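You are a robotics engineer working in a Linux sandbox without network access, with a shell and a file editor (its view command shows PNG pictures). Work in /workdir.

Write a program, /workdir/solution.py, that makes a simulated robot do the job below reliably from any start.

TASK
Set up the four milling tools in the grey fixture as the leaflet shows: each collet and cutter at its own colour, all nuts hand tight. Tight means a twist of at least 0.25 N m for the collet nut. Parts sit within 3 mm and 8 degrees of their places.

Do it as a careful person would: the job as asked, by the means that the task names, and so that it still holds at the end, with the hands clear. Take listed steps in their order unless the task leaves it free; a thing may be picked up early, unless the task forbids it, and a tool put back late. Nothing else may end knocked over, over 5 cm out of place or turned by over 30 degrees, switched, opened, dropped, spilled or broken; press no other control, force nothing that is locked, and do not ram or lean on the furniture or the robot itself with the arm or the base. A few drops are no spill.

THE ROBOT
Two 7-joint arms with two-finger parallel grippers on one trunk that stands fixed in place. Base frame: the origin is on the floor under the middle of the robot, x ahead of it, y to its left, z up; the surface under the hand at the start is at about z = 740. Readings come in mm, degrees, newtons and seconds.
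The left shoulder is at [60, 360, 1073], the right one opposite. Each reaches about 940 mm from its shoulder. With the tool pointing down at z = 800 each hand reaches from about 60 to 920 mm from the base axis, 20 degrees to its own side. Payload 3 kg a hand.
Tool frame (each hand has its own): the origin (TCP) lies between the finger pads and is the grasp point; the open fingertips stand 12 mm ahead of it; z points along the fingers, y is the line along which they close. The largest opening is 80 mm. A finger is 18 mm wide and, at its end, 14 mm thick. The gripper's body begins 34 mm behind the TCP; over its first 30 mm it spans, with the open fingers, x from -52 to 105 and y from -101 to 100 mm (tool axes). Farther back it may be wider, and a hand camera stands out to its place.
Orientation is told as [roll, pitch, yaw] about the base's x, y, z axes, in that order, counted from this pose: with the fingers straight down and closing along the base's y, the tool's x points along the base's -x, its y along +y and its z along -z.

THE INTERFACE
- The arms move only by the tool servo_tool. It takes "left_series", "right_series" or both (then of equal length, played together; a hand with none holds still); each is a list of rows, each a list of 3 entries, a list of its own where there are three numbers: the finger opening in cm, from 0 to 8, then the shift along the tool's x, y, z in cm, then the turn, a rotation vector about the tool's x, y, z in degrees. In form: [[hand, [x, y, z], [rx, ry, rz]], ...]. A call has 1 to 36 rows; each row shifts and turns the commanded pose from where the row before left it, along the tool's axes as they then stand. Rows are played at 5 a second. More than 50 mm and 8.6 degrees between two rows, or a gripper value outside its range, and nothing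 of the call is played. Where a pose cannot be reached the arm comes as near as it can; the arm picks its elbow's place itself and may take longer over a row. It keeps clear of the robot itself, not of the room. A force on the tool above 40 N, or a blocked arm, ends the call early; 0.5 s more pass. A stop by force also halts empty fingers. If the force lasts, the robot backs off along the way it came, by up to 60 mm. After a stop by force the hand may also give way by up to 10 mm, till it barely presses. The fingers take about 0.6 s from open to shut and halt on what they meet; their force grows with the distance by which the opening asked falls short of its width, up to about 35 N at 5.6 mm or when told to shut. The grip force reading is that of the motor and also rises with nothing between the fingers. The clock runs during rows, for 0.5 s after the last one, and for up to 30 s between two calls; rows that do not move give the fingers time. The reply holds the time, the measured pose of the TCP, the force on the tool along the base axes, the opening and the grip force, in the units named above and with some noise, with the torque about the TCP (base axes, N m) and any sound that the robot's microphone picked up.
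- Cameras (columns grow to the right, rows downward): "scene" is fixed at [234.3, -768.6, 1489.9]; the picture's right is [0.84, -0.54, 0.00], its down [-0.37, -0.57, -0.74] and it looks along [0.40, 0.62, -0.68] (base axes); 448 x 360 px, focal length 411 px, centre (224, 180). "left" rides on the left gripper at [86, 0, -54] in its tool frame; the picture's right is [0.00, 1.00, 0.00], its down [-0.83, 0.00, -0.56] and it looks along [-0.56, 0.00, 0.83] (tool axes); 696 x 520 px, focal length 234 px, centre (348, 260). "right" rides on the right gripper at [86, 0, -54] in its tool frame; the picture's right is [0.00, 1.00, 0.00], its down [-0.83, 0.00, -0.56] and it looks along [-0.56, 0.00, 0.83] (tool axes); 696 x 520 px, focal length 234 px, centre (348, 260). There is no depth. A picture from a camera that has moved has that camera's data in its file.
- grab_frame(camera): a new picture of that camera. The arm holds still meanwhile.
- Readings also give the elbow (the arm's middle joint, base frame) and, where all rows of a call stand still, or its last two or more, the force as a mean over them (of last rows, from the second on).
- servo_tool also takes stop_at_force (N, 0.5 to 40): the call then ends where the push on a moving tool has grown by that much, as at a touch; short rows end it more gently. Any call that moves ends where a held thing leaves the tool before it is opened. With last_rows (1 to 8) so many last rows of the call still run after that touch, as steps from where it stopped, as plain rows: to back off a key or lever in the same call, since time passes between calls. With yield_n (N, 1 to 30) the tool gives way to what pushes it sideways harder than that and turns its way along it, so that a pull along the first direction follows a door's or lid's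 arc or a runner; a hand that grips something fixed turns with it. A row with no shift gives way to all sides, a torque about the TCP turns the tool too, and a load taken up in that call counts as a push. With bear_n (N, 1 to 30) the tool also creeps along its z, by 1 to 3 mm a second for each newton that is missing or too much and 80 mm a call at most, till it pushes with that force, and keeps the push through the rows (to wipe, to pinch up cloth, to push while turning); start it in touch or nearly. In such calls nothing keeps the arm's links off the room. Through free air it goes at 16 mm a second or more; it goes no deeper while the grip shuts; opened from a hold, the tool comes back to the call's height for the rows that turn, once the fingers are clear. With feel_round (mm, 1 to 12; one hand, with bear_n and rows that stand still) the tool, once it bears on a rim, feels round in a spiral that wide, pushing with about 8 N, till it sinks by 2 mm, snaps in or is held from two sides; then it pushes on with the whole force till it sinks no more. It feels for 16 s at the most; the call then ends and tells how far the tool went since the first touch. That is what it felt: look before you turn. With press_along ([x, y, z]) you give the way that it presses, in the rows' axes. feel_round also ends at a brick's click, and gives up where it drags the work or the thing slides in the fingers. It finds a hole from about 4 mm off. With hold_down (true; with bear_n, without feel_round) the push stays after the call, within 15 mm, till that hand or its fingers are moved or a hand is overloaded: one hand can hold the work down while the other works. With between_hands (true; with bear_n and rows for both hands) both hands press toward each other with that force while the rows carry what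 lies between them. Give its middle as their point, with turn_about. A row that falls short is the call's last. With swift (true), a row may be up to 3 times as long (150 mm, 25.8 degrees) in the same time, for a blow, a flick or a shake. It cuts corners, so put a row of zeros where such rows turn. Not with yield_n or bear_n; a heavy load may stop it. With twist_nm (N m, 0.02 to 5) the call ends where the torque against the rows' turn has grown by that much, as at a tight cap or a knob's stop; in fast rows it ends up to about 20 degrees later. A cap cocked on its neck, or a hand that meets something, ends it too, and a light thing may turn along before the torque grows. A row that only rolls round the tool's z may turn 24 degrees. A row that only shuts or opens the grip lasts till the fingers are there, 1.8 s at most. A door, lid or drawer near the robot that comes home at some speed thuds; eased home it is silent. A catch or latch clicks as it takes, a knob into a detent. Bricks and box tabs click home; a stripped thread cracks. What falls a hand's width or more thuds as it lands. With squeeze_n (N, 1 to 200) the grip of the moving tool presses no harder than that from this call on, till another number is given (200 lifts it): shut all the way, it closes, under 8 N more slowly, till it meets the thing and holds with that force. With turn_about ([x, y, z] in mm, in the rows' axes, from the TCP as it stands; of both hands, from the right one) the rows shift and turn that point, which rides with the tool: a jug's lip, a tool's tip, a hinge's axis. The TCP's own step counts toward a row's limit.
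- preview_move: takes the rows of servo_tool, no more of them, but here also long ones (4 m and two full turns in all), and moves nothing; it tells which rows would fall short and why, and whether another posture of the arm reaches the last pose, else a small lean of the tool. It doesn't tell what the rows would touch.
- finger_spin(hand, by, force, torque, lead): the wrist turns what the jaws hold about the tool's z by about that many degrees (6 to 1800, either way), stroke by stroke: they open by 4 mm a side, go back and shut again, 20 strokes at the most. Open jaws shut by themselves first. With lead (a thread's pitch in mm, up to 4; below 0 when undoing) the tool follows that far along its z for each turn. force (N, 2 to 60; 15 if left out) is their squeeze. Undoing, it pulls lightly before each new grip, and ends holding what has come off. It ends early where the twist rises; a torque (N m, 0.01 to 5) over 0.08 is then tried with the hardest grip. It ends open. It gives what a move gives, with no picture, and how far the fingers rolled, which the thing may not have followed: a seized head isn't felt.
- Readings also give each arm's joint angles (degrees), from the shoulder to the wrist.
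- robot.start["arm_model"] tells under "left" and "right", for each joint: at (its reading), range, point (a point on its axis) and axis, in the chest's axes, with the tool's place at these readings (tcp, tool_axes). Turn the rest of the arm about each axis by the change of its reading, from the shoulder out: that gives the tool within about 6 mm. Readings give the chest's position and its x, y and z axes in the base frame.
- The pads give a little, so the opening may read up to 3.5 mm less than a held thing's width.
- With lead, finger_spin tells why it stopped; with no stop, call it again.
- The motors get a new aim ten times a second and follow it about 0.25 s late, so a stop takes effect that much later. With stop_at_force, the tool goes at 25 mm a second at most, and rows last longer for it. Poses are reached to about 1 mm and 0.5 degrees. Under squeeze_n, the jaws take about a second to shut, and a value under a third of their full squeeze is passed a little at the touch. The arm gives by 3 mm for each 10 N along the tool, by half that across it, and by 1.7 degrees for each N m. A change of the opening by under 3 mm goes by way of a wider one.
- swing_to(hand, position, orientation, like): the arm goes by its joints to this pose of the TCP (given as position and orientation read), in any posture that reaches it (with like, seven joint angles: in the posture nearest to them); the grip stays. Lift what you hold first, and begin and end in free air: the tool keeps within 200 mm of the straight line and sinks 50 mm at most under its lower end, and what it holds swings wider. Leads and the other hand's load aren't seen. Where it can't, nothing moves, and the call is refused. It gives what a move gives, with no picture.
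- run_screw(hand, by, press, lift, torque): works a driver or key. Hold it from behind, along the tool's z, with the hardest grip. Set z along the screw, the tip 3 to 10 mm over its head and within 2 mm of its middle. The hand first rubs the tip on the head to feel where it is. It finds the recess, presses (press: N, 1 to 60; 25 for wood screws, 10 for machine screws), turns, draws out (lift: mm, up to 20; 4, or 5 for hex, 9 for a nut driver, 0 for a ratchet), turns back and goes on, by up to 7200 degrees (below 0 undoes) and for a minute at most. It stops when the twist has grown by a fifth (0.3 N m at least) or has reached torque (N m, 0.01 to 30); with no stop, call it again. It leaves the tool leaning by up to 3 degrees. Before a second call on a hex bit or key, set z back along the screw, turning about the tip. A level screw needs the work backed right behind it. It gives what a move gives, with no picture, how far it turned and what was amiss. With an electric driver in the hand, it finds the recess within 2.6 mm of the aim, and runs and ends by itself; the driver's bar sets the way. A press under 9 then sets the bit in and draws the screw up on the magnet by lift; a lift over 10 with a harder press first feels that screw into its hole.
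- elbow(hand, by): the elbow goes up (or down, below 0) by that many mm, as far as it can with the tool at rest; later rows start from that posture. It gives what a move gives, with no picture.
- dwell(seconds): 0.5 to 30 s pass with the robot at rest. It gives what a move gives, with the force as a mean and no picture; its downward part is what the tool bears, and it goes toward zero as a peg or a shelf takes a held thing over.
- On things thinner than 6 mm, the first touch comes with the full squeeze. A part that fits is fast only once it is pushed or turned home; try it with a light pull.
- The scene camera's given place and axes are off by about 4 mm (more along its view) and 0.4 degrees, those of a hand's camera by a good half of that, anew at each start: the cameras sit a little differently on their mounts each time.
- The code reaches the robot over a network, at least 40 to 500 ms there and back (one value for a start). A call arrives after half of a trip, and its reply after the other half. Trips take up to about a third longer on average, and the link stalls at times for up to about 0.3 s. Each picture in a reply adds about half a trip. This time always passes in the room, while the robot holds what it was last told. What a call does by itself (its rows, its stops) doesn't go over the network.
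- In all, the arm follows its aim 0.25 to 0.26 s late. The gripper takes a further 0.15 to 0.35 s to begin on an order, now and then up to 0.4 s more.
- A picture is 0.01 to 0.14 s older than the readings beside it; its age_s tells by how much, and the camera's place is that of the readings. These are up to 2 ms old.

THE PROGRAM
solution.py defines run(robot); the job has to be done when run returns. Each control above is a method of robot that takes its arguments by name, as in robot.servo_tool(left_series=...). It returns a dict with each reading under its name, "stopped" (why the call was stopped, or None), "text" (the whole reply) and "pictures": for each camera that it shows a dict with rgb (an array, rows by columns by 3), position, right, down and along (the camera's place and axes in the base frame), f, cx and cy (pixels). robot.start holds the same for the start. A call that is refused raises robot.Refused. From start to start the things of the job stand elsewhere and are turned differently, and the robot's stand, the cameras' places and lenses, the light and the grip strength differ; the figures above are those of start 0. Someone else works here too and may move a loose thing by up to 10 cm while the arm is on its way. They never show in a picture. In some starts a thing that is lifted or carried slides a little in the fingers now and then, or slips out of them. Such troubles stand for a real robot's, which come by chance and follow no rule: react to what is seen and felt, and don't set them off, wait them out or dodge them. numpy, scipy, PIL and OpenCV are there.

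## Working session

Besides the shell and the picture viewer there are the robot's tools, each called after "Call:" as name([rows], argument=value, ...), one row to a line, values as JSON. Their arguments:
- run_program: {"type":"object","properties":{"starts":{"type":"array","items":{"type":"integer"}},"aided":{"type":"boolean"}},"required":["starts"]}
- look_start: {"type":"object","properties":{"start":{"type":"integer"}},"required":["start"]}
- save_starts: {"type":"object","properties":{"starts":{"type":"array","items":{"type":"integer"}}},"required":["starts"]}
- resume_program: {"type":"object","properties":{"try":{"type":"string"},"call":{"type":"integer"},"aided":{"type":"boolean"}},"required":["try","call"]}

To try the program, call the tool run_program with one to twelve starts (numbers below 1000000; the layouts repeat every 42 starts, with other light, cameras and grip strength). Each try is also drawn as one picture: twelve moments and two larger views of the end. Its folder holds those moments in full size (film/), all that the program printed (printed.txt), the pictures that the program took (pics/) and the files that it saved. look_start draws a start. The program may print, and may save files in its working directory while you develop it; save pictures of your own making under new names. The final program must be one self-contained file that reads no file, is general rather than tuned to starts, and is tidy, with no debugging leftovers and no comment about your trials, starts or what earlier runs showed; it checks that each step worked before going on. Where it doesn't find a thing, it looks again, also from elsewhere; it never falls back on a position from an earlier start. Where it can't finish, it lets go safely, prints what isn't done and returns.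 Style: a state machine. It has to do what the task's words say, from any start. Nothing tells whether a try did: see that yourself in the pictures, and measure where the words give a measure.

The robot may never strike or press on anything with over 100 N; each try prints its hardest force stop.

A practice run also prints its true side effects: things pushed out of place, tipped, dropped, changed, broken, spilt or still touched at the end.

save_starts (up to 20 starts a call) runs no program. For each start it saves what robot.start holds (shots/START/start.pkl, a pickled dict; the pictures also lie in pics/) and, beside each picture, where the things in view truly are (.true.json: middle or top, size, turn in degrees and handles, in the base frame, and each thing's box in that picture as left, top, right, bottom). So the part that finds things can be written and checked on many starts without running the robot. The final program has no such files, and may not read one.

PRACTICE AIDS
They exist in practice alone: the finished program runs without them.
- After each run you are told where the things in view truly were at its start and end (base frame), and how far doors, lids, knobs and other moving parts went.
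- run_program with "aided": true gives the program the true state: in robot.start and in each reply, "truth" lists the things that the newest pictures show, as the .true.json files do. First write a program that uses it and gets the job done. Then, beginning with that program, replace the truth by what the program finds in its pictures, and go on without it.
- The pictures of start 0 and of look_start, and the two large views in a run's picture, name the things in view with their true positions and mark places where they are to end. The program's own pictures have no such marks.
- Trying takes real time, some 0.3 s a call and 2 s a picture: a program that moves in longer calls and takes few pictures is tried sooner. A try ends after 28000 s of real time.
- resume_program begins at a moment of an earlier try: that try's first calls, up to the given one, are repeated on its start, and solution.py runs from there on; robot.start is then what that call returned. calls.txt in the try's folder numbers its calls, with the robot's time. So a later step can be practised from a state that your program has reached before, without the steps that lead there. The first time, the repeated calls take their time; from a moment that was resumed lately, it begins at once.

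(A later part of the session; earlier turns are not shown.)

```bash
cd /workdir && sed -n 300,600p src/f_job.py
```

```text
        postures, reached = arm.linkage.postures(views[:, :3], tool_axes(views[:, 3], views[:, 4]))
        for posture in postures[reached]:
            with suppress(Setback):
                self.travel(arm, posture)
                shots.append(arm.shoot())
        return shots

    def drop_poses(self, target):
        drops = drops_of(self.arm, self.held, self.move.pick.widths, target, self.bench.solids())
        return drops.charged(np.abs(drops.postures - self.arm.posture).max(axis=1) / 200) if len(drops) else drops

    def carry_to(self, target, rise):
        """Bring the held part this high above a target; returns the tool's pose at the target."""
        drops = self.drop_poses(target)
        if not len(drops):
            raise Setback(f"there is no way to set the {self.held.shape.name} down")
        self.hover(drops[0], rise)
        self.check_hold()
        return drops[0]

    def grip(self, shape, width):
        """Shut the fingers on a part. To move a small one aside, any hold will do."""
        self.arm.set_fingers(0)
        least = width - 4.5 if self.station or shape is HOLDER else EMPTY
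        if not least < self.arm.width < width + 3:
            raise Setback(f"the {shape.name} is not between the fingers")

    def holds(self):
        return self.held is not None and self.arm.width > EMPTY

    def check_hold(self):
        if not self.holds():
            raise Setback(f"the {self.held.shape.name} has slipped out of the hand")

    def let_go(self, opening):
        self.arm.set_fingers(opening)
        self.held = None
        self.arm.rise(HOVER)

    def go_above(self, height, width, roll=None):
        """Bring a hand, fingers straight down and rolled about so far, over this height at the station."""
        handle, target = Body(NUT, np.zeros(3), FINGERS_DOWN), Target(np.r_[self.station.foot[:2], height])
        choices = {}
        for arm in self.arms:
            poses = drops_of(arm, handle, width, target, self.bench.solids(*self.station.parts))
            if len(poses):
                off = arm.linkage.roll(poses.postures) - (arm.linkage.roll(arm.posture) if roll is None else roll)
                choices[arm] = poses.charged(np.abs(off) / 10 + 4 * (arm is not self.arm))[0]
        if not choices:
            raise Setback(f"the {self.station.colour.name.lower()} socket can't be reached from above")
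        self.use(min(choices, key=lambda arm: choices[arm].costs))
        self.hover(choices[self.arm], 55)
        return choices[self.arm]

    def reach_round(self, height, width, roll):
        """Put the open fingers round the station's newest part, with the TCP this high above its origin."""
        part = self.station.parts[-1]
        pose = self.go_above(part.origin[2] + height, width, roll)
        self.arm.set_fingers(width + WIDE)
        if self.arm.glide(pose.places, pose.axes, step=5, stop_at_force=6):
            raise Setback(f"the hand touched something beside the {part.shape.name}")
        self.arm.settle(pose.places, pose.axes, 1.0)
        return pose

    def turn_nut(self, pose, by, step, twist):
        """Roll back to the pose, grip the nut anew and turn it on; returns whether the twist rose that far."""
        arm = self.arm
        arm.opening = pose.widths + WIDE
        ahead = (turn_between(arm.axes, pose.axes)[2] + 20) % 360 - 20
        if ahead > 2:
            arm.roll(-ahead, 24)
        arm.settle(pose.places, pose.axes, 1.3)
        self.grip(NUT, pose.widths)
        return bool(arm.roll(by, step, twist_nm=twist))

    # -------- the states

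    def survey(self):
        """Find the things from above; if any is missing, look from other places as well."""
        shots = []
        for views in VIEWS:
            for arm in sorted(self.arms, key=lambda arm: arm is not self.arm):
                self.use(arm)
                shots += self.look_from(views[arm.side])
            if self.bench.find_things(shots):
                break
        if not self.bench.fixture:
            raise Setback("the fixture is not to be seen")
        return State.CHOOSE

    def choose(self):
        if self.bench.stage == len(STEPS) or self.moves == self.MOST_MOVES:
            return State.FINISH
        self.move = self.bench.next_move(self.arm)
        if not self.move:
            raise Setback("no part that is due can be found and reached")
        self.moves, self.tries, self.station = self.moves + 1, 0, self.move.target.station
        return State.PICK

    def pick(self):
        """Make sure from close by that the part is still there, take it and lift it."""
        arm, planned, pick = self.move.arm, self.move.part, self.move.pick
        self.use(arm)
        self.hover(pick)
        part = self.bench.review(planned, arm.shoot(), (3, 3, 0.1), (0.1, 0.1, 2))
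        if part.grade < THERE or np.linalg.norm(part.origin - planned.origin) > 6:
            raise Setback(f"the {part.shape.name} is no longer where it was")
        place = pick.places + part.origin - planned.origin
        arm.set_fingers(pick.openings)
        arm.settle(place + UP * 45, pick.axes, 1.2)
        self.bench.failed_picks.append(pick)
        if arm.glide(place, pick.axes, step=4, stop_at_force=6) and arm.place[2] > place[2] + 2:
            raise Setback(f"the hand touched something above the {part.shape.name}")
        self.grip(part.shape, pick.widths)
        self.held = part.within(arm.place, arm.axes)
        self.held.origin[1] = planned.within(pick.places, pick.axes).origin[1]
        self.bench.loose.remove(planned)
        arm.rise(HOVER)
        self.check_hold()
        self.bench.failed_picks.pop()
        return State.INSERT if self.station else State.PUT_DOWN

    def look_at_hold(self, shot):
        """Learn how the part sits in the fingers, in case it slid; returns it as it stands in the room."""
        arm = self.arm

        def seen(swung, shift, pitch):
            part = self.held.carried(np.zeros(3), turned([0, swung, 0])).carried(arm.place, arm.axes)
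            return self.bench.review(part, shot, (shift, 0.2, shift), (0.2, pitch, 0.2), arm.axes)

        kept = seen(0, 0.6, 1.2)
        slid = max((seen(swung, 3, 3) for swung in (0, -9, 9, -18, 18)), key=lambda part: part.grade)
        part = slid if slid.grade > kept.grade + (0.14 if self.tries < 2 else 0.03) else kept
        self.held = part.within(arm.place, arm.axes)
        return part

    def lower_onto_bench(self, height, opening):
        """Lower the held part till it rests, at most to a little under this height, and let go."""
        arm = self.arm
        way = self.held.carried(arm.place, arm.axes).origin[2] - height
        arm.glide(arm.place - UP * (way + 1.5), step=3, stop_at_force=7 if self.held.shape is HOLDER else 3)
        part = self.held.carried(arm.place, arm.axes)
        self.let_go(opening)
        return part

    def put_down(self):
        """Set the part on a free spot, from where it can be taken better, and see how it came to rest."""
        pose = self.carry_to(self.move.target, 40)
        part = self.lower_onto_bench(self.move.target.origin[2], pose.openings)
        shots = self.look_from([(*(part.origin[:2] - 30 * heading(yaw)[:2]), 940, yaw, 10) for yaw in (-70, 0, 70)])
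        area = part.origin[:2, None] + [-100, 100]
        found = find_parts({part.shape: 1}, shots, self.bench.bodies(), area, [])
        self.bench.loose += found
        return State.CHOOSE if found else State.SURVEY

    def insert(self):
        """Line the part up over its station by sight, and lower it in by touch."""
        arm, station, step = self.arm, self.station, STEPS[self.station.done]
        self.tries += 1
        if self.tries > self.MOST_TRIES:
            raise Setback(f"the {self.held.shape.name} does not go in")
        pose = self.carry_to(self.move.target, step.mouth + 30 - step.caught)
        shot = arm.shoot()
        part = self.look_at_hold(shot)
        if angle_between(part.axis, UP) > 8:
            return State.INSERT
        centre = station.foot
        if station.parts:
            holder = self.bench.review(station.parts[0], shot, (0.7, 0.7, 0.1), 0.1, before=[part])
            centre = np.r_[holder.origin[:2], TABLE]
        axes = tilting(part.axis, 0) @ arm.axes
        foot, feel = centre - axes @ self.held.origin, min(1 + 3 * self.tries, 10)
        arm.settle(foot + UP * (step.mouth + 4), axes, 0.7)

        def lands():
            touched = arm.glide(np.r_[arm.place[:2], foot[2] + step.seated - 6], step=2, stop_at_force=step.touch)
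            self.check_hold()
            return touched and arm.place[2] < foot[2] + step.caught and np.hypot(*(arm.place - foot)[:2]) < feel + 3

        landed = lands()
        if not landed and arm.place[2] > foot[2] + step.caught:
            arm.hold_still(3, bear_n=8, feel_round=feel, press_along=(-UP @ arm.axes).tolist())
            landed = lands()
        if not landed:
            arm.rise(foot[2] + step.mouth + 30 - arm.place[2])
            return State.INSERT
        self.let_go(pose.openings)
        station.parts.append(station.seated(step))
        self.tries = 0
        return State.CHECK

    def check(self):
        """Feel with the fingertips how high the station's newest part stands."""
        station, step = self.station, STEPS[self.station.done]
        part = station.parts[-1]
        pose = self.go_above(part.origin[2] + part.shape.top + FINGERTIP, step.probe)
        self.arm.set_fingers(step.probe)
        self.arm.glide(pose.places - UP * 7, pose.axes, step=2.5, stop_at_force=4)
        self.proud = self.arm.place[2] - pose.places[2]
        self.arm.rise(55 - min(self.proud, 0))
        if self.proud < -4:
            station.parts.pop()
            raise Setback(f"the {part.shape.name} is not at its station")
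        slack = part.shape is NUT and not station.tight and self.tries < self.MOST_TRIES
        if self.proud < 2 and not slack:
            station.done += 1
            return State.CHOOSE
        self.tries += 1
        if self.tries > 2 * self.MOST_TRIES:
            return State.FINISH
        return step.fasten if self.proud < step.caught - step.seated else State.PRESS

    def press(self):
        """Work a part that has caught on something down into its place."""
        shape = self.station.parts[-1].shape
        height, width = shape.grips[0][:2]
        self.reach_round(height + 4 + self.proud, width, 45 * (-1) ** self.tries)
        self.grip(shape, width)
        self.arm.rise(1.5)
        self.arm.hold_still(3, bear_n=8, feel_round=4)
        self.let_go(width + WIDE)
        return State.CHECK

    def seat(self):
        """Turn the holder to and fro under a light push until its slots take the keys."""
        pose = self.reach_round(52, 32, -100)
        self.grip(HOLDER, 32)
        for way in (1, 1, 1, -1, -1, -1):
            if self.arm.roll(66 * way, 2, wait=3, bear_n=10, twist_nm=0.4) or self.arm.place[2] < pose.places[2] - 6:
                break
        self.let_go(32 + WIDE)
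        return State.CHECK

    def tighten(self):
        """Run the nut down, pull it tight slowly, and prove it. The hand keeps its height, clear of the cutters."""
        pose = self.reach_round(17, 42, -132)
        for _ in range(9):
            if self.turn_nut(pose, 264, 24, PROOF_TWIST):
                self.turn_nut(pose, 60, 2, FULL_TWIST)
                self.station.tight = self.turn_nut(pose, 9, 1, PROOF_TWIST)
                if self.station.tight:
                    break
        self.let_go(42 + WIDE)
        return State.CHECK

    def recover(self):
        """Free the hand; then see to the station at work, or look at everything anew."""
        arm, station = self.arm, self.station
        if self.holds():
            arm.rise(20)
            targets = self.bench.spots_for(self.held.carried(arm.place, arm.axes), arm)
            self.move = replace(self.move, target=min(targets, key=lambda target: self.drop_poses(target).least))
            return State.PUT_DOWN
        if self.held and station and np.hypot(*(self.held.carried(arm.place, arm.axes).origin - station.foot)[:2]) < 20:
            station.parts.append(station.seated(STEPS[station.done]))
        self.let_go(arm.width + WIDE)
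        if self.setbacks > self.MOST_SETBACKS:
            return State.FINISH
        return State.CHECK if station and len(station.parts) > station.done else State.SURVEY

    def finish(self):
        """Let go, draw both arms back, and tell what is not done."""
        try:
            if self.held:
                self.lower_onto_bench(TABLE, self.arm.width + NARROW)
            for arm in self.arms:
                self.park(arm)
        except Setback as setback:
            print(f"The arms are not drawn back: {setback}")
        if not self.bench.stations:
            print("Not done: nothing is set up, as the fixture was not found.")
        for station in self.bench.stations:
            missing = [step.shapes[station.colour].name for step in STEPS[station.done:]]
            if missing:
                print(f"Not done at the {station.colour.name.lower()} socket: {', '.join(missing)}.")
            elif not station.tight:
                print(f"Not done at the {station.colour.name.lower()} socket: the nut did not prove tight.")
        return State.DONE


def run(robot):
    Job(robot).run()
```

```bash
cd /workdir && cat src/d_vision.py
```

```text
# ---------------------------------------------------------------- pictures

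BENCH_TINT = np.array([-0.21, -0.13])
THERE, LIKELY, SURE = 0.3, 0.47, 0.6

# Log red/green and log blue/green against the bench's, and how far off they may be.
TINTS = {Look.RED: (1.0, 0.05, 0.45), Look.YELLOW: (0.43, -0.95, 0.42), Look.GREEN: (-0.45, -0.35, 0.33),
         Look.BLUE: (0.0, 0.6, 0.28), Look.GOLD: (0.54, -0.95, 0.45), Look.WOOD: (0.42, -0.28, 0.19),
         Look.PAPER: (0.25, 0.07, 0.1), Look.BENCH: (0.0, 0.0, 0.09), Look.STEEL: (0.2, 0.1, 0.13),
         Look.BLACK: (0.12, 0.1, 0.25), Look.GREY: (0.2, 0.14, 0.2)}
# Log brightness against the bench's at which a look fades out, and at which it is full.
SHADES = {Look.PAPER: (0.0, 0.3), Look.BENCH: (-1.3, -0.8), Look.STEEL: (-1.0, -0.4), Look.BLACK: (-0.1, -0.9),
          Look.GREY: (-1.4, -0.6)}


def looks_of(rgb):
    """How much each pixel has of each look, from 0 to 255."""
    light = np.log(cv2.GaussianBlur(rgb, (0, 0), 0.6) + 4)
    tint, shade = light[..., ::2] - light[..., 1:2], light.mean(axis=2)
    bench, level = BENCH_TINT, np.median(shade)
    for width in (0.11, 0.08, 0.06):
        alike = np.linalg.norm(tint[::4, ::4] - bench, axis=2) < width
        if alike.sum() > 200:
            bench, level = np.median(tint[::4, ::4][alike], axis=0), np.median(shade[::4, ::4][alike])
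    red, blue, shade = tint[..., 0] - float(bench[0]), tint[..., 1] - float(bench[1]), shade - float(level)
    looks = np.full((*shade.shape, len(Look)), 255, np.uint8)
    for look, (r, b, width) in TINTS.items():
        match = 255 / (1 + (((red - r) ** 2 + (blue - b) ** 2) / width ** 2) ** 3)
        if look in SHADES:
            none, full = SHADES[look]
            match *= np.clip((shade - none) / (full - none), 0, 1)
        looks[..., look] = match
    looks[..., Look.NOT_WOOD] = 255 - looks[..., Look.WOOD]
    return looks


class Shot:
    """A picture from a hand's camera."""

    GRIPPER_ROW = 446

    def __init__(self, arm, picture):
        self.arm, self.tool = arm, (arm.place, arm.axes)
        self.given_eye = np.array(picture["position"], float)
        self.given_axes = np.array([picture[name] for name in ("right", "down", "along")], float)
        self.focal, self.middle = float(picture["f"]), np.array([picture["cx"], picture["cy"]]) - 0.5
        rgb = picture["rgb"].astype(np.float32)
        self.tones, self.looks = np.sqrt(rgb * (120 / rgb.mean()) + 4) * 22, looks_of(rgb)
        self.fingers = [arm.place + half @ arm.axes.T
                        for piece in FINGER for half in np.split(fingers(arm.width, [piece]), 2)]
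        self.cover, self.backdrop = np.zeros(rgb.shape[:2], np.float32), np.zeros(rgb.shape[:2], np.uint8)
        self.aim()
        self.hide_behind([])

    def aim(self):
        """Take in what is known of how the camera really sits on its mount."""
        self.eye = self.given_eye + self.arm.mount_error[:3] @ self.given_axes
        self.axes = turned(self.arm.mount_error[3:]).T @ self.given_axes

    def project(self, points):
        seen = (points - self.eye) @ self.axes.T
        return self.middle + self.focal * seen[..., :2] / np.maximum(seen[..., 2:], 10), seen[..., 2]

    def hide_behind(self, solids):
        """Note for each pixel which known solid shows there, and the height under which it blocks the view."""
        pieces = []
        for solid in solids:
            rings = np.linspace(*solid.ends(), int(solid.half_length // 6) + 2)
            pieces += [(np.vstack(pair), solid.look) for pair in zip(rings, rings[1:])]
        self.cover[:], self.backdrop[:] = 0, Look.BENCH
        for corners, look in sorted(pieces, key=lambda piece: piece[0][:, 2].max()):
            pixels, depth = self.project(corners)
            if depth.max() > 10:
                hull = cv2.convexHull(np.round(pixels).astype(np.int32))
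                cv2.fillConvexPoly(self.cover, hull, corners[:, 2].max())
                cv2.fillConvexPoly(self.backdrop, hull, int(look))
        for finger in self.fingers:
            hull = cv2.convexHull(np.round(self.project(finger)[0]).astype(np.int32))
            cv2.fillConvexPoly(self.cover, hull, np.inf)
            cv2.polylines(self.cover, [hull], True, np.inf, 9)
        self.cover[self.GRIPPER_ROW:] = self.cover[:3] = self.cover[:, :3] = self.cover[:, -3:] = np.inf

    def locate(self, points):
        """The points' rows and columns, and which of them are in view."""
        pixels, depth = self.project(points)
        rows = np.clip(pixels[..., 1] + 0.5, 0, self.cover.shape[0] - 1).astype(int)
        columns = np.clip(pixels[..., 0] + 0.5, 0, self.cover.shape[1] - 1).astype(int)
        return rows, columns, (depth > 20) & (self.cover[rows, columns] < points[..., 2] + 1)

    def evidence(self, points, looks):
        """How much more the points show their looks than the backdrop's (0 to 1), and which are in view."""
        rows, columns, seen = self.locate(points)
        own = self.looks[rows, columns, looks] + 15.0
        return own / (own + self.looks[rows, columns, self.backdrop[rows, columns]] + 40.0), seen

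    def compare(self, body, reach):
        """A body's edge points in view, how many pixels across the edge a shift of each makes, and
        the picture's slope across it, at half pixels to either side."""
        edges = body.shape.outline((self.eye - body.origin) @ body.axes)
        edges = edges[self.locate(body.at(edges[:, :3]))[2]]
        if len(edges) < 8:
            return np.zeros((0, 3)), np.zeros((0, 3)), np.zeros((0, 4 * reach + 1))
        points = body.at(edges[:, :3])
        pixels, depth = self.project(points)
        along = unit(self.project(points + 0.1 * edges[:, 3:] @ body.axes.T)[0] - pixels)
        normals = along[:, ::-1] * [1, -1]
        outward = np.sum(normals * (pixels - self.middle), axis=1) / self.focal
        rates = np.column_stack([normals, -outward]) @ self.axes * (self.focal / depth)[:, None]
        spots = pixels[:, None] + np.arange(-reach - 0.5, reach + 0.6, 0.5)[:, None] * normals[:, None]
        tones = sum(cv2.remap(self.tones, (spots + aside * along[:, None]).astype(np.float32), None, cv2.INTER_CUBIC)
                    for aside in (-1, 0, 1)) / 3
        change = tones[:, 2:] - tones[:, :-2]
        return points, rates, np.linalg.norm(3 * change - 2 * change.mean(axis=2, keepdims=True), axis=2)


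def nearest_edges(slopes):
    """For each run of slopes the way to its best edge, in pixels, and how clear that edge is."""
    before, here, after = slopes[:, :-2], slopes[:, 1:-1], slopes[:, 2:]
    steps = (np.arange(here.shape[1]) - here.shape[1] // 2) / 2
    peaks = np.where((here >= after) & (here > before), here, 0)
    best = np.arange(len(slopes)), (np.sqrt(peaks) * np.exp(-0.5 * (steps / steps[-1]) ** 2)).argmax(axis=1)
    bend = np.minimum(before[best] - 2 * here[best] + after[best], -1e-3)
    between = np.clip((before[best] - after[best]) / bend / 4, -0.25, 0.25)
    return steps[best[1]] + between, np.clip((peaks[best] - 4) / 12, 0, 1)


def edge_table(body, shots, reach, arms=()):
    """For a body's edge points in all shots: how they move with its pose and the arms' mounts, and the slopes."""
    rows, slopes = [np.zeros((0, 6 + 6 * len(arms)))], [np.zeros((0, 4 * reach + 1))]
    for shot in shots:
        points, rates, slope = shot.compare(body, reach)
        pose = np.hstack([rates, np.radians(np.cross(points - body.origin, rates))])
        mount = -np.hstack([rates @ shot.axes.T, np.radians(np.cross(points - shot.eye, rates)) @ shot.axes.T])
        rows.append(np.hstack([pose] + [mount * (arm is shot.arm) for arm in arms]))
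        slopes.append(slope)
    return np.vstack(rows), np.vstack(slopes)


def likeness(shape, origins, axes, shots):
    """For many poses of a shape, how well the pictures show its surfaces there, from 0 to 1."""
    points = origins[:, None] + shape.skin[:, :3] @ np.swapaxes(axes, 1, 2)
    normals = shape.skin[:, 3:6] @ np.swapaxes(axes, 1, 2)
    looks = shape.skin[:, 6].astype(int)
    found, weight = np.zeros(points.shape[:2]), np.zeros(points.shape[:2])
    for shot in shots:
        evidence, seen = shot.evidence(points, looks)
        facing = np.maximum(np.sum(normals * unit(shot.eye - origins)[:, None], axis=2), 0) * seen
        found, weight = found + facing * evidence, weight + facing
    groups = looks[:, None] == np.unique(looks)
    return np.exp(np.log((found @ groups + 0.2) / (weight @ groups + 0.5)).mean(axis=1))


def shots_of(place, shots, most):
    """The nearest shots that have the place in their picture."""
    def shows(shot):
        pixel, depth = shot.project(place)
        return depth > 20 and -20 < pixel[0] < shot.cover.shape[1] + 20 and -20 < pixel[1] < shot.GRIPPER_ROW

    return sorted(filter(shows, shots), key=lambda shot: np.linalg.norm(shot.eye - place))[:most]


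def doubt(shift, turn, axes=np.eye(3)):
    """How firmly a pose is believed, given the doubt along and about the axes."""
    frame = np.kron(np.eye(2), axes)
    return frame @ np.diag(np.r_[np.broadcast_to(shift, 3), np.broadcast_to(turn, 3)] ** -2.0) @ frame.T


def fit(body, shots, firmness, reaches=(4, 3, 2, 2), arms=()):
    """The body moved so that its edges meet the pictures'; the arms' camera mounts are fitted with it."""
    start = body
    prior = np.kron(np.eye(1 + len(arms)), doubt(3.0, 0.4))
    prior[:6, :6] = firmness
    for reach in reaches:
        rows, slopes = edge_table(body, shots, reach, arms)
        gaps, clear = nearest_edges(slopes)
        gone = np.concatenate([body.origin - start.origin, turn_between(start.axes, body.axes)]
                              + [arm.mount_error for arm in arms])
        step = np.zeros(len(prior))
        for width in reach * np.array([0.5, 0.5, 0.25, 0.25, 0.25]):
            weighted = rows.T * (clear / (1 + ((gaps - rows @ step) / width) ** 2))
            step = np.linalg.solve(weighted @ rows + prior, weighted @ gaps - prior @ gone)
        body = replace(body, origin=body.origin + step[:3], axes=turned(step[3:6]) @ body.axes)
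        for arm, change in zip(arms, step[6:].reshape(-1, 6)):
            arm.mount_error = arm.mount_error + change
        for shot in shots:
            shot.aim()
    gaps, clear = nearest_edges(edge_table(body, shots, 3)[1])
    met = np.sum(clear * np.exp(-gaps ** 2)) / (len(gaps) + 20)
    return replace(body, grade=float(met * likeness(body.shape, body.origin[None], body.axes[None], shots)[0]) ** 0.5)


def grope(body, shots, shift, turn, axes=np.eye(3)):
    """The pose near the body's, by so much along and about the axes, that the pictures bear out best."""
    chance = np.random.default_rng(0)
    for scale, reach in ((1.0, 16), (0.7, 12), (0.45, 9), (0.3, 7)):
        rows, slopes = edge_table(body, shots, reach)
        edges = ndimage.gaussian_filter1d(np.minimum(slopes, 30), 4 * scale, axis=1)
        edges -= edges.mean(axis=1, keepdims=True)

        def edge_scores(steps):
            spots = np.clip(2 * (rows @ steps.T + reach) + 0.5, 0, 4 * reach).astype(int)
            return np.take_along_axis(edges, spots, axis=1).sum(axis=0) / (len(edges) + 20)

        steps = chance.normal(size=(400, 6)) * scale
        steps = np.hstack([steps[:, :3] * shift @ axes.T, steps[:, 3:] * turn @ axes.T])
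        steps[0] = 0
        scores = edge_scores(steps)
        steps, scores = steps[np.argsort(-scores)[:60]], np.sort(scores)[:-61:-1]
        origins, turns = body.origin + steps[:, :3], turned(steps[:, 3:]) @ body.axes
        best = (np.log(likeness(body.shape, origins, turns, shots)) + scores / 20).argmax()
        body = replace(body, origin=origins[best], axes=turns[best])
    return body


def spots(look, radius, places, shots, most):
    """Where on a sheet of places (4 mm apart) the pictures agree best on a blot of that look."""
    found, weight = np.zeros(places.shape[:2]), np.full(places.shape[:2], 0.5)
    for shot in shots:
        evidence, seen = shot.evidence(places, look)
        found, weight = found + seen * evidence, weight + seen
    blot = ndimage.gaussian_filter((found / weight) ** 4, radius / 8)
    result = []
    while len(result) < most and blot.max() > 0.01:
        result.append(places[np.unravel_index(blot.argmax(), blot.shape)])
        blot[np.linalg.norm(places - result[-1], axis=2) < 16 + radius / 2] = 0
    return result


def floor_under(places, furniture):
    """The height of what would bear a thing at these places."""
    floor = np.full(places.shape[:-1], TABLE)
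    for body in furniture:
        slab = body.solids[0]
        if slab.axes[2, 2] > 0.99:
            over = (np.abs((places - slab.centre) @ slab.axes)[..., :2] < slab.size).all(axis=-1)
            floor[over] = slab.centre[2] + slab.half_length
    return floor


def guesses(shape, shots, furniture, area, most):
    """Resting poses at which the pictures may show the shape, the likeliest first."""
    xs, ys = (np.arange(low, high, 4.0) for low, high in area)
    sheet = grid(xs, ys, [0]).reshape(len(xs), len(ys), 3)
    mark, look, radius = shape.mark
    floor = floor_under(sheet, furniture)
    holes = np.where(floor > TABLE + 15, TABLE + HOLE_FLOOR, floor)
    result = []
    for tilt, height in shape.rests:
        yaws = [0] if isinstance(shape, Lathe) and tilt in (0, 180) else np.arange(0, 360, 12)
        axes = turned(np.outer(yaws, UP)) @ turned([0, tilt, 0])
        steps = np.arange(-1, 2) * radius / 3 if len(yaws) > 1 else np.arange(-4, 5) * 3
        shifts = grid(steps, steps, [0])
        places = sheet + UP * ((floor if tilt else holes) + height + (axes[0] @ mark)[2])[..., None]
        for spot in spots(look, radius, places, shots, most):
            origins = ((spot - axes @ mark)[:, None] + shifts).reshape(-1, 3)
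            turns = axes.repeat(len(shifts), axis=0)
            scores = likeness(shape, origins, turns, shots_of(spot, shots, 10))
            result.append(Body(shape, origins[scores.argmax()], turns[scores.argmax()], scores.max()))
    return sorted(result, key=lambda body: -body.grade)


FLAT = doubt((20, 20, 0.01), (0.01, 0.01, 10))


def find_furniture(shape, shots, area):
    """The best match for a thing that stands flat on the bench, if there is a good one."""
    matches = [fit(grope(guess, shots, np.array([12, 12, 0]), 4 * UP), shots, FLAT, (8, 6, 4, 3, 2))
               for guess in guesses(shape, shots, [], area, 10 if shape is FIXTURE else 50)[:4]]
    return max((match for match in matches if match.grade > LIKELY), key=lambda match: match.grade, default=None)


def sharpen(body, shots):
    """A loose part's pose as exactly as the shots give it."""
    if abs(body.axis[2]) > 0.99:
        body = grope(body, shots, np.array([3, 3, 0]), 0)
        return fit(body, shots, doubt((10, 10, 0.1), 0.1))
    return fit(grope(body, shots, np.array([5, 5, 2]), 8), shots, doubt(5, 10))


def collides(body, others, leeway=0.0):
    """Whether the core of a part is where something else is, by more than so many mm."""
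    core = np.array([solid.centre for solid in body.solids])
    radii = np.array([min(*solid.size, solid.half_length) / 2 for solid in body.solids])
    in_hole = body.axis[2] > 0.99
    solids = solids_of(other for other in others if not (in_hole and other.shape in (CARRIER, BLOCK)))
    return bool(np.any(np.minimum(distance(solids, core, 30), core[:, 2] - TABLE) < radii - leeway))


def find_parts(wanted, shots, known, area, hints):
    """Parts of the wanted shapes (with how many of each) apart from the known bodies; hints are tried first."""
    furniture = [body for body in known if not isinstance(body.shape, Lathe)]
    for shot in shots:
        shot.hide_behind(solids_of(known))
    matches = []
    for shape, count in wanted.items():
        sure = []
        tries = [hint for hint in hints if hint.shape is shape]
        tries += [guess for guess in guesses(shape, shots, furniture, area, 4 + 4 * count)
                  if guess.grade > 0.4 and not collides(guess, known, 15)][:8 + 6 * count]
        for guess in tries:
            if len(sure) < count and not collides(guess, sure):
                match = sharpen(guess, shots_of(guess.origin, shots, 10))
                if match.grade > LIKELY and not collides(match, known):
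                    matches.append(match)
                    if match.grade > SURE and not collides(match, sure):
                        sure.append(match)
    found = []
    for body in sorted(matches, key=lambda match: -match.grade):
        if sum(other.shape is body.shape for other in found) < wanted[body.shape] and not collides(body, found):
            found.append(body)
    return found
```

```bash
cd /workdir && cat tools/dev.py tools/scn.py tools/dry.py tools/odd.py tools/tr.sh tools/ed.py; ls runs/025_start74 | head -30
```

```text
# ---- dev shim
import pickle as _pk, time as _tm, traceback as _tb
np.set_printoptions(precision=1,suppress=True,linewidth=170)
class _Log:
    def __init__(s,r):
        s._r=r; s.start=r.start; s.Refused=r.Refused; s.f=open('log.pkl','wb'); s.truth=r.start.get('truth'); s.n=0; s.last=r.start
        s._w('start',{},r.start)
    def _w(s,name,k,rep):
        rep=dict(rep)
        if 'pictures' in rep: rep['pictures']={c:{**p,'rgb':cv2.imencode('.png',p['rgb'])[1]} for c,p in rep['pictures'].items()}
        _pk.dump((name,k,rep),s.f); s.f.flush()
    def __getattr__(s,name):
        def f(**k):
            try: rep=getattr(s._r,name)(**k)
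            except s.Refused as e:
                s._w(name,k,{'refused':str(e)}); raise
            s.n+=1; s._w(name,k,rep); s.truth=rep.get('truth',s.truth)
            if 't' in rep: s.last=rep
            if name!='grab_frame' and (rep.get('stopped') or 'feel_round' in k or name=='finger_spin' or 'twist_nm' in k):
                h=k.get('hand') or ('left' if 'left_series' in k else 'right')
                _t('      #%d'%s.n,name[:6],[x for x in k if x in Arm.STOPS],str(rep['stopped'])[:70],'z',rep[h+'_position'][2],'F',rep[h+'_contact_force'],'w',rep[h+'_gripper_width'],rep.get('fingers rolled',''))
            if rep.get('sound') or rep.get('sounds'): _t('      #%d sound'%s.n,rep.get('sound') or rep.get('sounds'))
            return rep
        return f
_T=open('trace.txt','w')
def _t(*a): print(*a,file=_T,flush=True)
_N={'ball nose cutter':'red cutter','taper cutter':'yellow cutter','end cutter':'green cutter','roughing cutter':'blue cutter'}
def _err(b):
    c=[t for t in _L.truth or [] if _N.get(t['name'],t['name'])==b.shape.name]
    if not c: return ''
    t=min(c,key=lambda t:np.linalg.norm(t['centre']-b.origin))
    o=b.at([0,0,t['size'][2]/2-35]) if 'cutter' in t['name'] else b.origin
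    return f"err {o-t['centre']} tilt {angle_between(b.axis,UP):.1f}/{t['tilt']}"
def _wrap(name):
    f=getattr(Job,name)
    def g(s):
        m=s.move
        _t(f"#{_L.n} t={_L.last['t']:.0f} cpu={_tm.process_time():.0f} {name}",*([m.part.shape.name,m.part.origin,m.arm.side,f'cost {m.cost:.1f} w{m.pick.widths} lean {angle_between(m.pick.axes[:,2],-UP):.0f}',m.target.station.colour.name if m.target.station else 'aside'] if name=='pick' else []))
        if name=='choose': _pk.dump((_L.n,[(b.shape.name,b.origin,b.axes) for b in s.bench.bodies()],[(x.done,len(x.parts)) for x in s.bench.stations],[a.mount_error for a in s.arms]),open('state%04d.pkl'%_L.n,'wb'))
        try: r=f(s)
        except Setback as e: _t('   SETBACK',e); raise
        if name=='check': _t(f'   proud {s.proud:.1f}',_err(s.station.parts[-1]))
        if name=='put_down' and r is State.CHOOSE: _t('   rests',s.bench.loose[-1].origin,round(s.bench.loose[-1].grade,2),_err(s.bench.loose[-1]))
        if name=='survey': _t('   found',len(s.bench.furniture),len(s.bench.loose),'least',min([round(b.grade,2) for b in s.bench.loose],default=0),[a.mount_error for a in s.arms])
        return r
    setattr(Job,name,g)
for _s in State:
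    if _s.value: _wrap(_s.value)
_review=Bench.review; _quiet=[0]
def _rec(s,body,shot,r,a,k,tag=''):
    _t(f'   see #{_L.n} {body.shape.name} g={r.grade:.2f}{tag} moved',r.origin-body.origin,f'{angle_between(r.axis,body.axis):.1f}',_err(r))
    _pk.dump((_L.n,(body.shape.name,body.origin,body.axes),[(b.shape.name,b.origin,b.axes) for b in s.bodies(body)+list(k.get('before',()))],a,shot.arm.mount_error),_RV); _RV.flush()
def _rv(s,body,shot,*a,**k):
    r=_review(s,body,shot,*a,**k)
    if _quiet[0]: _quiet.append((body,r,a,k))
    else: _rec(s,body,shot,r,a,k)
    return r
_lah=Job.look_at_hold
def _lh(s,shot):
    _quiet[:]=[1]; r=_lah(s,shot); q=_quiet[1:]; _quiet[:]=[0]
    _rec(s.bench,q[0][0],shot,r,q[0][2],q[0][3],f' (kept {q[0][1].grade:.2f} slid {max(x[1].grade for x in q[1:]):.2f})'); return r
Job.look_at_hold=_lh
_RV=open('reviews.pkl','wb')
Bench.review=_rv
def run(robot):
    global _L
    _L=_Log(robot); job=Job(_L); Job.MOST_SETBACKS=8
    if 'RESUME' in globals():
        SH={s.name:s for s in [FIXTURE,*FURNITURE,HOLDER,NUT,*COLLETS.values(),*CUTTERS.values()]}
        n,B,done,me=_pk.loads(RESUME); B=[Body(SH[a],o,x) for a,o,x in B]; b=job.bench; b.fixture=B.pop(0)
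        while B and B[0].shape in FURNITURE: x=B.pop(0); b.furniture[x.shape]=x
        for (c,y),(d,np_) in zip(SOCKETS.items(),done):
            st=Station(c,b.fixture.at([0,y,0]),[B.pop(0) for _ in range(np_)],d); b.stations.append(st)
            if d: st.foot[:2]=st.parts[-1].origin[:2]
        b.loose=B
        for a,m in zip(job.arms,me): a.mount_error=m
        job.arm=max(job.arms,key=lambda a:np.abs(a.posture-Arm.PARK).max())
        sv=Job.survey
        def first(s): Job.survey=sv; return State.CHOOSE
        Job.survey=first
    drops=list(globals().get('DROPS',[]))
    if drops:
        Job.MOST_SETBACKS=8+len(drops)
        trav=Job.travel
        def trav2(s,arm,posture,place=None,axes=None):
            kind=s.held and next((d for d in drops if s.held.shape.name.replace(' ','_').endswith(d)),None)
            if kind in drops and arm is s.arm and s.station:
                p=s.held.carried(arm.place,arm.axes).origin; goal=s.station.foot
                d=(goal-p)*[1,1,0]; arm.glide(arm.place+UP*50); arm.glide(arm.place+d*0.45)
                drops.remove(kind); _t('   FORCED DROP',kind,s.held.carried(arm.place,arm.axes).origin); arm.set_fingers(arm.width+30); arm.set_fingers(0); raise Setback('forced drop')
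            return trav(s,arm,posture,place,axes)
        Job.travel=trav2
    flips=list(globals().get('FLIPS',[]))
    if flips:
        nm=Bench.next_move
        def nm2(b,out):
            while flips:
                parts=[p for p in b.loose if p.shape.name.replace(' ','_').endswith(flips[0])]
                p=max(parts,key=lambda p:round(angle_between(p.axis,UP)/30)*1000-np.linalg.norm(p.origin[:2]-[500,0])); t=angle_between(p.axis,UP)
                if t>135: _t('   FLIPPED',flips.pop(0)); continue
                tilt=74 if t<45 else 135 if p.shape is NUT else 156; h=-(p.shape.hull@heading(0,90-tilt)).min()
                m=b.best_move([p],lambda part,arm:[Target(np.r_[b.spots_for(part,arm)[0].origin[:2],TABLE+h],tilt)],out)
                if m: return m
                _t('   CANNOT FLIP',flips.pop(0))
            return nm(b,out)
        Bench.next_move=nm2
    scoops=list(globals().get('SCOOPS',[]))
    if scoops:
        po=picks_of
        def po2(part,solids):
            P=po(part,solids)
            if part.shape.name.replace(' ','_') in scoops and 45<angle_between(part.axis,UP)<135 and not flips: return P[P.holds<0]
            return P
        globals()['picks_of']=po2
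        pd=Job.put_down
        def pd2(s):
            n=s.held.shape.name.replace(' ','_')
            if s.move.pick.holds<0 and n in scoops: scoops.remove(n); _t('   SCOOPED',n,'w',s.arm.width)
            return pd(s)
        Job.put_down=pd2
    try: job.run()
    except Exception: _t(_tb.format_exc()); print(_tb.format_exc()[-600:])
    _t(f"end #{_L.n} t={_L.last['t']:.0f} cpu={_tm.process_time():.0f} setbacks {job.setbacks}")
# caches the scenes found in survey logs
from ev import *
import pickle
os.makedirs('/workdir/scenes',exist_ok=True)
SH={s.name:s for s in [S.FIXTURE,*S.FURNITURE,S.HOLDER,S.NUT,*S.COLLETS.values(),*S.CUTTERS.values()]}
def get(n):
    st,B=pickle.load(open(f'/workdir/scenes/{n}.pkl','rb')); rb=R(st)
    return {s:S.Arm(rb,s) for s in('left','right')},[S.Body(SH[a],o,x) for a,o,x in B]
if __name__=='__main__':
  for path in sys.argv[1:]:
    L,arms,shots,F,_=scene(path,range(16)); n=int(path.split('start')[-1])%42
    st={k:v for k,v in L[0][2].items() if k!='pictures'}
    pickle.dump((st,[(b.shape.name,b.origin,b.axes) for b in F]),open(f'/workdir/scenes/{n}.pkl','wb')); print(n,len(F),end='; ')
# dry run of the planner on cached scenes (no physics)
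from scn import *
from dataclasses import replace
def dry(n,verbose=False):
    arms,F=get(n); A=list(arms.values()); B=S.Bench(A); B.fixture=F[0]; B.furniture={b.shape:b for b in F[1:4]}; B.loose=F[4:]
    B.stations=[S.Station(c,F[0].at([0,y,0])) for c,y in S.SOCKETS.items()]; out=A[1]; o=[]; t0=time.time()
    while B.stage<4 and len(o)<26:
        m=B.next_move(out)
        if not m: o.append(f'**STUCK {[(p.shape.name,p.origin.round().tolist()) for p in B.loose if p.shape in B.wanted(B.stage)]}**'); break
        out=m.arm; B.loose.remove(m.part); st=m.target.station
        lean=S.angle_between(m.pick.axes[:,2],-S.UP)
        tag=f'{m.arm.side[0]}{m.cost:.0f}'+(f'/{lean:.0f}' if lean>15 and m.part.shape is not S.HOLDER else '')
        if st:
            st.parts.append(st.seated(S.STEPS[st.done])); st.done+=1; o.append(tag+(' |' if B.stage==st.done else ''))
        else:
            held=m.part.within(m.pick.places,m.pick.axes); d=S.drops_of(m.arm,held,m.pick.widths,m.target,B.solids())[0]
            B.loose.append(held.carried(d.places,d.axes)); o.append(f'[{m.part.shape.name.split()[-1]}@{m.part.origin[0]:.0f},{m.part.origin[1]:.0f} w{m.pick.widths} {tag}]')
    print(n,'%.0fs'%(time.time()-t0),*o,flush=True)
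if __name__=='__main__':
    for n in sys.argv[1:]: dry(int(n))
# planner coverage for dropped parts
from scn import *
def trial(n,stage,colour,tilt,height,xy,yaw):
    arms,F=get(n); A=list(arms.values()); B=S.Bench(A); B.fixture=F[0]; B.furniture={b.shape:b for b in F[1:4]}
    B.stations=[S.Station(c,F[0].at([0,y,0])) for c,y in S.SOCKETS.items()]
    for st in B.stations:
        k=stage+(st.colour is not colour); st.parts=[st.seated(s) for s in S.STEPS[:k]]; st.done=k
    st=[s for s in B.stations if s.colour is colour][0]; shape=S.STEPS[stage].shapes[colour]
    p=S.Body(shape,st.foot+np.r_[xy,height],S.turned([0,0,yaw])@S.turned([0,tilt,0]))
    B.loose=[p]; o=[]; B.stranded=lambda:[]
    for _ in range(5):
        m=B.next_move(A[1])
        if not m: return o+['STUCK']
        o.append(f"{m.arm.side[0]}{m.cost:.0f}>{'in' if m.target.station else m.target.tilt}")
        if m.target.station: return o
        held=m.part.within(m.pick.places,m.pick.axes); d=S.drops_of(m.arm,held,m.pick.widths,m.target,B.solids())[0]
        q=held.carried(d.places,d.axes); t=m.target.tilt
        if t in(50,110):
            t,h=shape.rests[0] if (t==50 and shape is S.NUT) else [r for r in shape.rests if 0<r[0]<180][0]
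            q=S.Body(shape,np.r_[q.origin[:2],740+h],S.tilting(q.axis,t)@q.axes)
        B.loose=[q]
    return o+['LOOP']
if __name__=='__main__':
    rng=np.random.default_rng(int(sys.argv[1]))
    for stage in map(int,sys.argv[2]):
        shape=S.STEPS[stage].shapes[S.Look.GREEN]
        for tilt,h in shape.rests:
            if stage in(0,2) and tilt in (0,180): continue
            for dx in (-150,-85,70,110,200):
                print(shape.name,tilt,dx,[' '.join(trial(int(rng.choice([1,12,24,35])),stage,S.COLOURS[rng.integers(4)],tilt,h,[dx,rng.uniform(-45,45)],rng.uniform(0,360))) for _ in range(3 if 0<tilt<180 else 1)],flush=True)
#!/bin/bash
# compact trace
sed -e 's/stopped in row/row/; s/(left hand): //; s/(right hand): //; s/the force on the tool changed by as [a-z]*/touch/; s/the torque grew by the amount asked; t[a-z]*/twist/; s/servo_ //; s/\[.stop_at_force.\]//; s/  */ /g; s/tool holder/holder/; s/collet nut/nut/; s/ cpu=[0-9]*//' $1/trace.txt | grep -v 'choose$' | cut -c1-170
def sub(p,*pairs):
    s=open(p).read()
    for a,b in pairs:
        assert s.count(a)==1,(p,a,s.count(a)); s=s.replace(a,b)
    open(p,'w').write(s)
calls.txt
film.png
printed.txt
reviews.pkl
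solution.py
state0053.pkl
state0082.pkl
state0111.pkl
state0148.pkl
state0188.pkl
state0215.pkl
state0254.pkl
state0313.pkl
state0367.pkl
state0421.pkl
state0475.pkl
state0529.pkl
state0583.pkl
state0637.pkl
state0691.pkl
state0745.pkl
state0799.pkl
trace.txt
```

View /workdir/runs/025_start74/film.png

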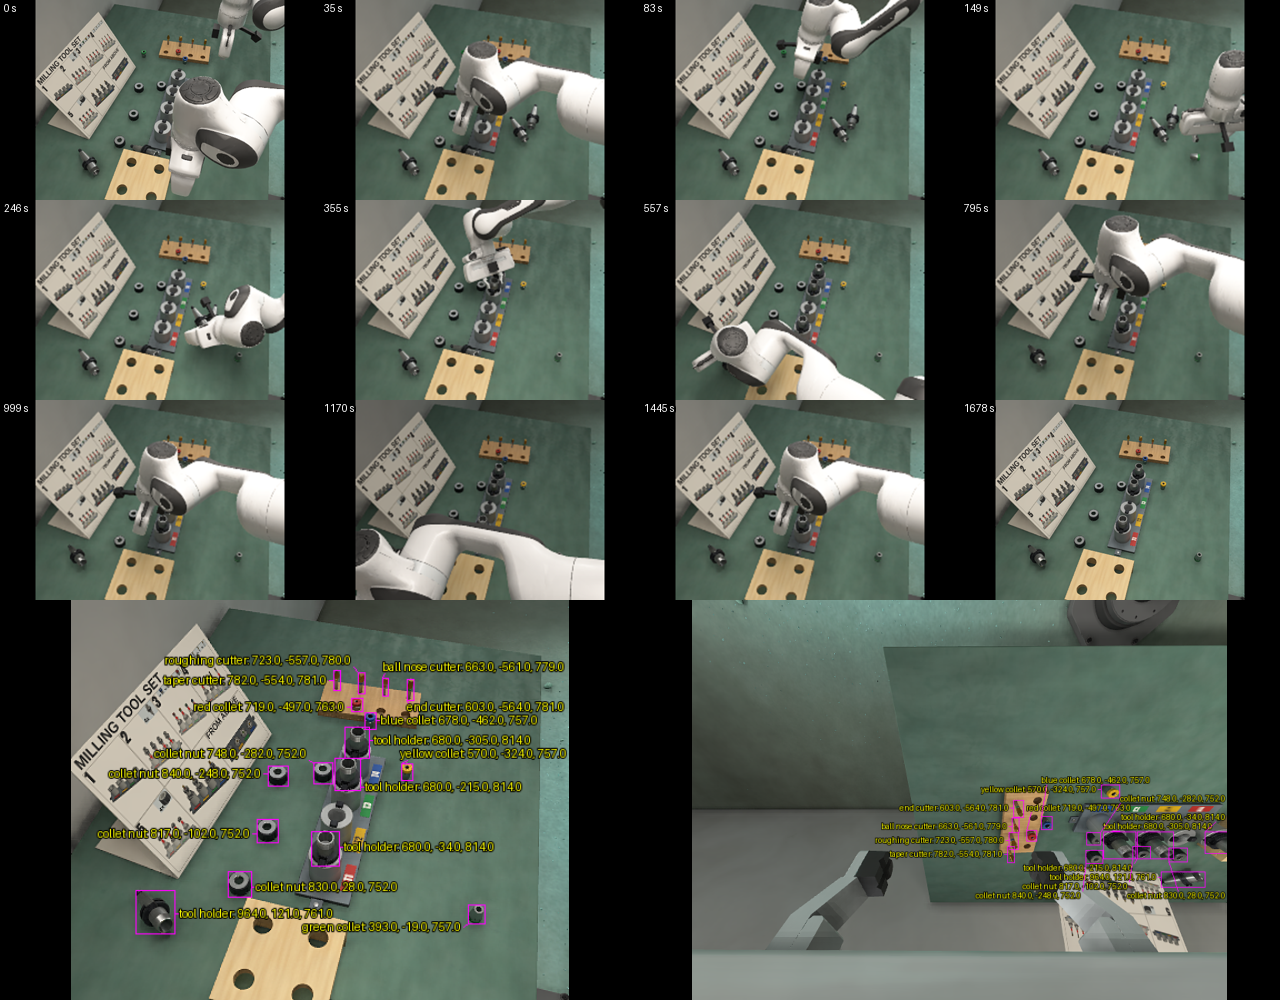

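```bash
cd /workdir && tools/tr.sh runs/025_start74 | head -90; cat tools/ev.py | head -40
```

```text
#0 t=0 survey
 found 3 16 least 0.63 [array([ 0.6, -2.3, -2.2, -0.1, -0.4, -0.1]), array([ 0.4, -0.3, 0.1, -0. , -0.5, -0.1])]
 CANNOT FLIP nut
#53 t=83 pick green collet [ 879.4 -454.6 757. ] right cost 4.4 w24.0 lean 30 aside
 see #57 green collet g=0.57 moved [-0.3 0. -0.2] 0.1 err [-0.9 0.5 -0.2] tilt 0.1/0
#63 t=125 put_down
 #68 row 14 touch z 763.4 F [-0.7, 0.9, -0.3] w 23.6 
 rests [403.5 -18.7 750.4] 0.64 err [-0.5 0.3 -0.6] tilt 83.8/83
#82 t=158 pick green collet [403.5 -18.7 750.4] right cost 7.8 w22.0 lean 26 aside
 see #86 green collet g=0.46 moved [ 0.7 -0. 0.1] 0.5 err [ 0.2 0.3 -0.5] tilt 83.8/83
#92 t=182 put_down
 #97 row 14 touch z 763.9 F [-0.3, 0.7, 1.3] w 23.3 
 rests [392.2 -18.5 757. ] 0.74 err [-0.8 0.5 -0. ] tilt 180.0/180
 FLIPPED green_collet
#111 t=216 pick holder [554.8 -97.6 763.1] right cost 2.8 w32.0 lean 40 BLUE
 see #115 holder g=0.70 moved [ 0.2 -0.4 -0.1] 0.1 err [-0. 0. 0.] tilt 90.3/90
#120 t=246 insert
 see #125 holder g=0.68 (kept 0.68 slid 0.67) moved [ 0.1 0.1 -1.1] 0.3 err [ 0.5 0. -0.9] tilt 0.0/0
 #131 row 3 touch z 862.7 F [-0.6, -0.5, -3.1] w 31.5 
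#133 t=272 check
 #136 row 21 touch z 891.8 F [-0.2, -0.2, -0.1] w 12.4 
 proud 7.8 err [ 0.5 -0.9 -7. ] tilt 0.0/0
#137 t=282 seat
 #142 ['twist_nm'] row 15 twist z 859.1 F [-1.4, 0.2, 1.5] w 31.0 
#144 t=298 check
 #147 row 24 touch z 884.1 F [0.5, -0.5, 0.2] w 12.0 
 proud 0.1 err [-0.5 0.1 -0. ] tilt 0.0/0
#148 t=308 pick holder [ 504.2 -171.9 763.1] right cost 3.3 w32.0 lean 40 GREEN
 see #152 holder g=0.70 moved [ 0.1 -0.2 0. ] 0.2 err [-0.7 0.9 0.1] tilt 89.9/90
#158 t=332 insert
 see #163 holder g=0.70 (kept 0.70 slid 0.70) moved [-1.1 1.9 -1.2] 2.5 err [-0. 0.3 -0.3] tilt 2.4/3
 #169 row 3 touch z 863.6 F [0.3, -0.3, -3.9] w 31.5 
#171 t=358 check
 #174 row 22 touch z 891.6 F [-0.1, 0.1, 0.0] w 12.6 
 proud 7.6 err [ 0.5 -0.5 -7. ] tilt 0.0/0
#175 t=369 seat
 #182 ['twist_nm'] row 25 twist z 858.8 F [0.1, 0.3, -1.0] w 31.5 
#184 t=388 check
 #187 row 24 touch z 884.1 F [-0.3, -0.6, 1.7] w 11.3 
 proud 0.1 err [-0.5 0.5 -0. ] tilt 0.0/0
#188 t=398 pick holder [731.7 46.2 762.3] left cost 8.9 w16.0 lean 16 aside
 see #193 holder g=0.61 moved [ 0.3 -0. -0.2] 0.4 err [0. 0.2 0.1] tilt 73.4/73
#198 t=420 put_down
 rests [503.1 40.2 761.4] 0.68 err [-0.9 0.2 -0.6] tilt 73.3/73
#215 t=449 pick holder [503.1 40.2 761.4] left cost 2.8 w32.0 lean 34 RED
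 see #220 holder g=0.68 moved [ 0.7 -0.8 -0.2] 0.3 err [-0.2 -0.6 -0.7] tilt 73.2/73
#225 t=472 insert
 see #230 holder g=0.55 (kept 0.55 slid 0.55) moved [ 0.6 -0.5 -1.1] 0.1 err [ 1.2 -0.8 -1.3] tilt 0.4/1
 #233 row 4 touch z 862.3 F [3.9, -2.7, -3.4] w 30.3 
#235 t=496 check
 #239 row 21 touch z 891.7 F [0.2, -0.5, 0.5] w 12.4 
 proud 7.7 err [ 0.5 0.3 -7. ] tilt 0.0/0
#240 t=508 seat
 #246 ['twist_nm'] None z 866.8 F [1.8, -1.6, 9.4] w 31.4 
 #247 ['twist_nm'] None z 866.6 F [-1.6, -1.6, 9.4] w 31.4 
 #248 ['twist_nm'] row 8 twist z 859.2 F [1.1, -1.5, 1.2] w 31.3 
#250 t=541 check
 #253 row 24 touch z 884.2 F [0.8, -0.3, 1.6] w 12.6 
 proud 0.2 err [-0.5 0.3 0. ] tilt 0.0/0
#254 t=552 pick holder [910.9 135.2 762.2] left cost 10.4 w49.0 lean 31 aside
 see #258 holder g=0.28 moved [-2.7 4.9 0.1] 4.1 err [-55.8 19.1 1.3] tilt 90.8/74
 SETBACK the holder is no longer where it was
#258 t=560 recover
#260 t=564 survey
 found 3 13 least 0.62 [array([ 0.6, -2.3, -2.2, -0.1, -0.4, -0.1]), array([ 0.4, -0.3, 0.1, -0. , -0.5, -0.1])]
 SETBACK no part that is due can be found and reached
#313 t=650 recover
#315 t=681 survey
 found 3 13 least 0.63 [array([ 0.6, -2.3, -2.2, -0.1, -0.4, -0.1]), array([ 0.4, -0.3, 0.1, -0. , -0.5, -0.1])]
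 SETBACK no part that is due can be found and reached
#367 t=765 recover
#369 t=795 survey
 found 3 13 least 0.63 [array([ 0.6, -2.3, -2.2, -0.1, -0.4, -0.1]), array([ 0.4, -0.3, 0.1, -0. , -0.5, -0.1])]
 SETBACK no part that is due can be found and reached
#421 t=874 recover
#423 t=895 survey
 found 3 13 least 0.63 [array([ 0.6, -2.3, -2.2, -0.1, -0.4, -0.1]), array([ 0.4, -0.3, 0.1, -0. , -0.5, -0.1])]
 SETBACK no part that is due can be found and reached
#475 t=975 recover
#477 t=1000 survey
 found 3 13 least 0.63 [array([ 0.6, -2.3, -2.2, -0.1, -0.4, -0.1]), array([ 0.4, -0.3, 0.1, -0. , -0.5, -0.1])]
 SETBACK no part that is due can be found and reached
#529 t=1083 recover
#531 t=1110 survey
 found 3 13 least 0.64 [array([ 0.6, -2.3, -2.2, -0.1, -0.4, -0.1]), array([ 0.4, -0.3, 0.1, -0. , -0.5, -0.1])]
 SETBACK no part that is due can be found and reached
#583 t=1193 recover
#585 t=1221 survey
 found 3 13 least 0.63 [array([ 0.6, -2.3, -2.2, -0.1, -0.4, -0.1]), array([ 0.4, -0.3, 0.1, -0. , -0.5, -0.1])]
 SETBACK no part that is due can be found and reached
import sys; sys.path.insert(0,'/workdir/tools')
from off import *
def scene(path,which=range(16)):
    L,arms,shots=replay(path,which=which)
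    F=[S.find_furniture(S.FIXTURE,shots,((300,950),(-700,600)))]; area=S.BENCH+F[0].origin[:2,None]
    for x in shots: x.hide_behind(S.solids_of(F))
    F=[S.fit(F[0],shots,S.FLAT,(8,6,4,3,2,2),list(arms.values()))]
    for sh in S.FURNITURE:
        for x in shots: x.hide_behind(S.solids_of(F))
        F.append(S.find_furniture(sh,shots,area))
    rej=[]
    for w in ({S.HOLDER:4},{S.NUT:4},dict.fromkeys(S.COLLETS.values(),1),dict.fromkeys(S.CUTTERS.values(),1)):
        F+=S.find_parts(w,shots,F,area,[S.Body(S.HOLDER,h,np.eye(3)) for h in F[1].at(S.CARRIER_HOLES)]); rej+=getattr(S.find_parts,'last',[])
    return L,arms,shots,F,rej
if __name__=='__main__':
  for path in sys.argv[1:]:
    t0=time.time(); L,arms,shots,F,rej=scene(path); T=truth(L[:shots[-1].call+1])
    print(path.split('/')[-1],'%.0fs'%(time.time()-t0),*[f'{b.grade:.2f}' for b in F[:4]],end='')
    o=[]
    for t in T:
        n=tname(t)
        if n in('leaflet','plywood carrier','collet block'): continue
        c=[b for b in F if b.shape.name==n]
        b=min(c,key=lambda b:np.linalg.norm(b.origin-tcentre(t))) if c else None
        if b is None or np.linalg.norm(b.origin-tcentre(t))>8: o.append(f'**MISS {n} {t["centre"]} {t["tilt"]}**'); continue
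        e=np.linalg.norm(b.origin-tcentre(t)); a=abs(S.angle_between(b.axis,S.UP)-t['tilt'])
        o.append(f'{e:.1f}'+(f'/{a:.0f}' if a>1.5 else '')+f':{b.grade*100:.0f}')
    fp=[(round(b.grade,2),b.shape.name,b.origin.round().tolist()) for b in rej if not any(np.linalg.norm(b.origin-tcentre(t))<15 and tname(t)==b.shape.name for t in T) and not S.collides(b,F[:4])]
    print('    ',*o,'| FP',*sorted(fp,reverse=True)[:2])
```

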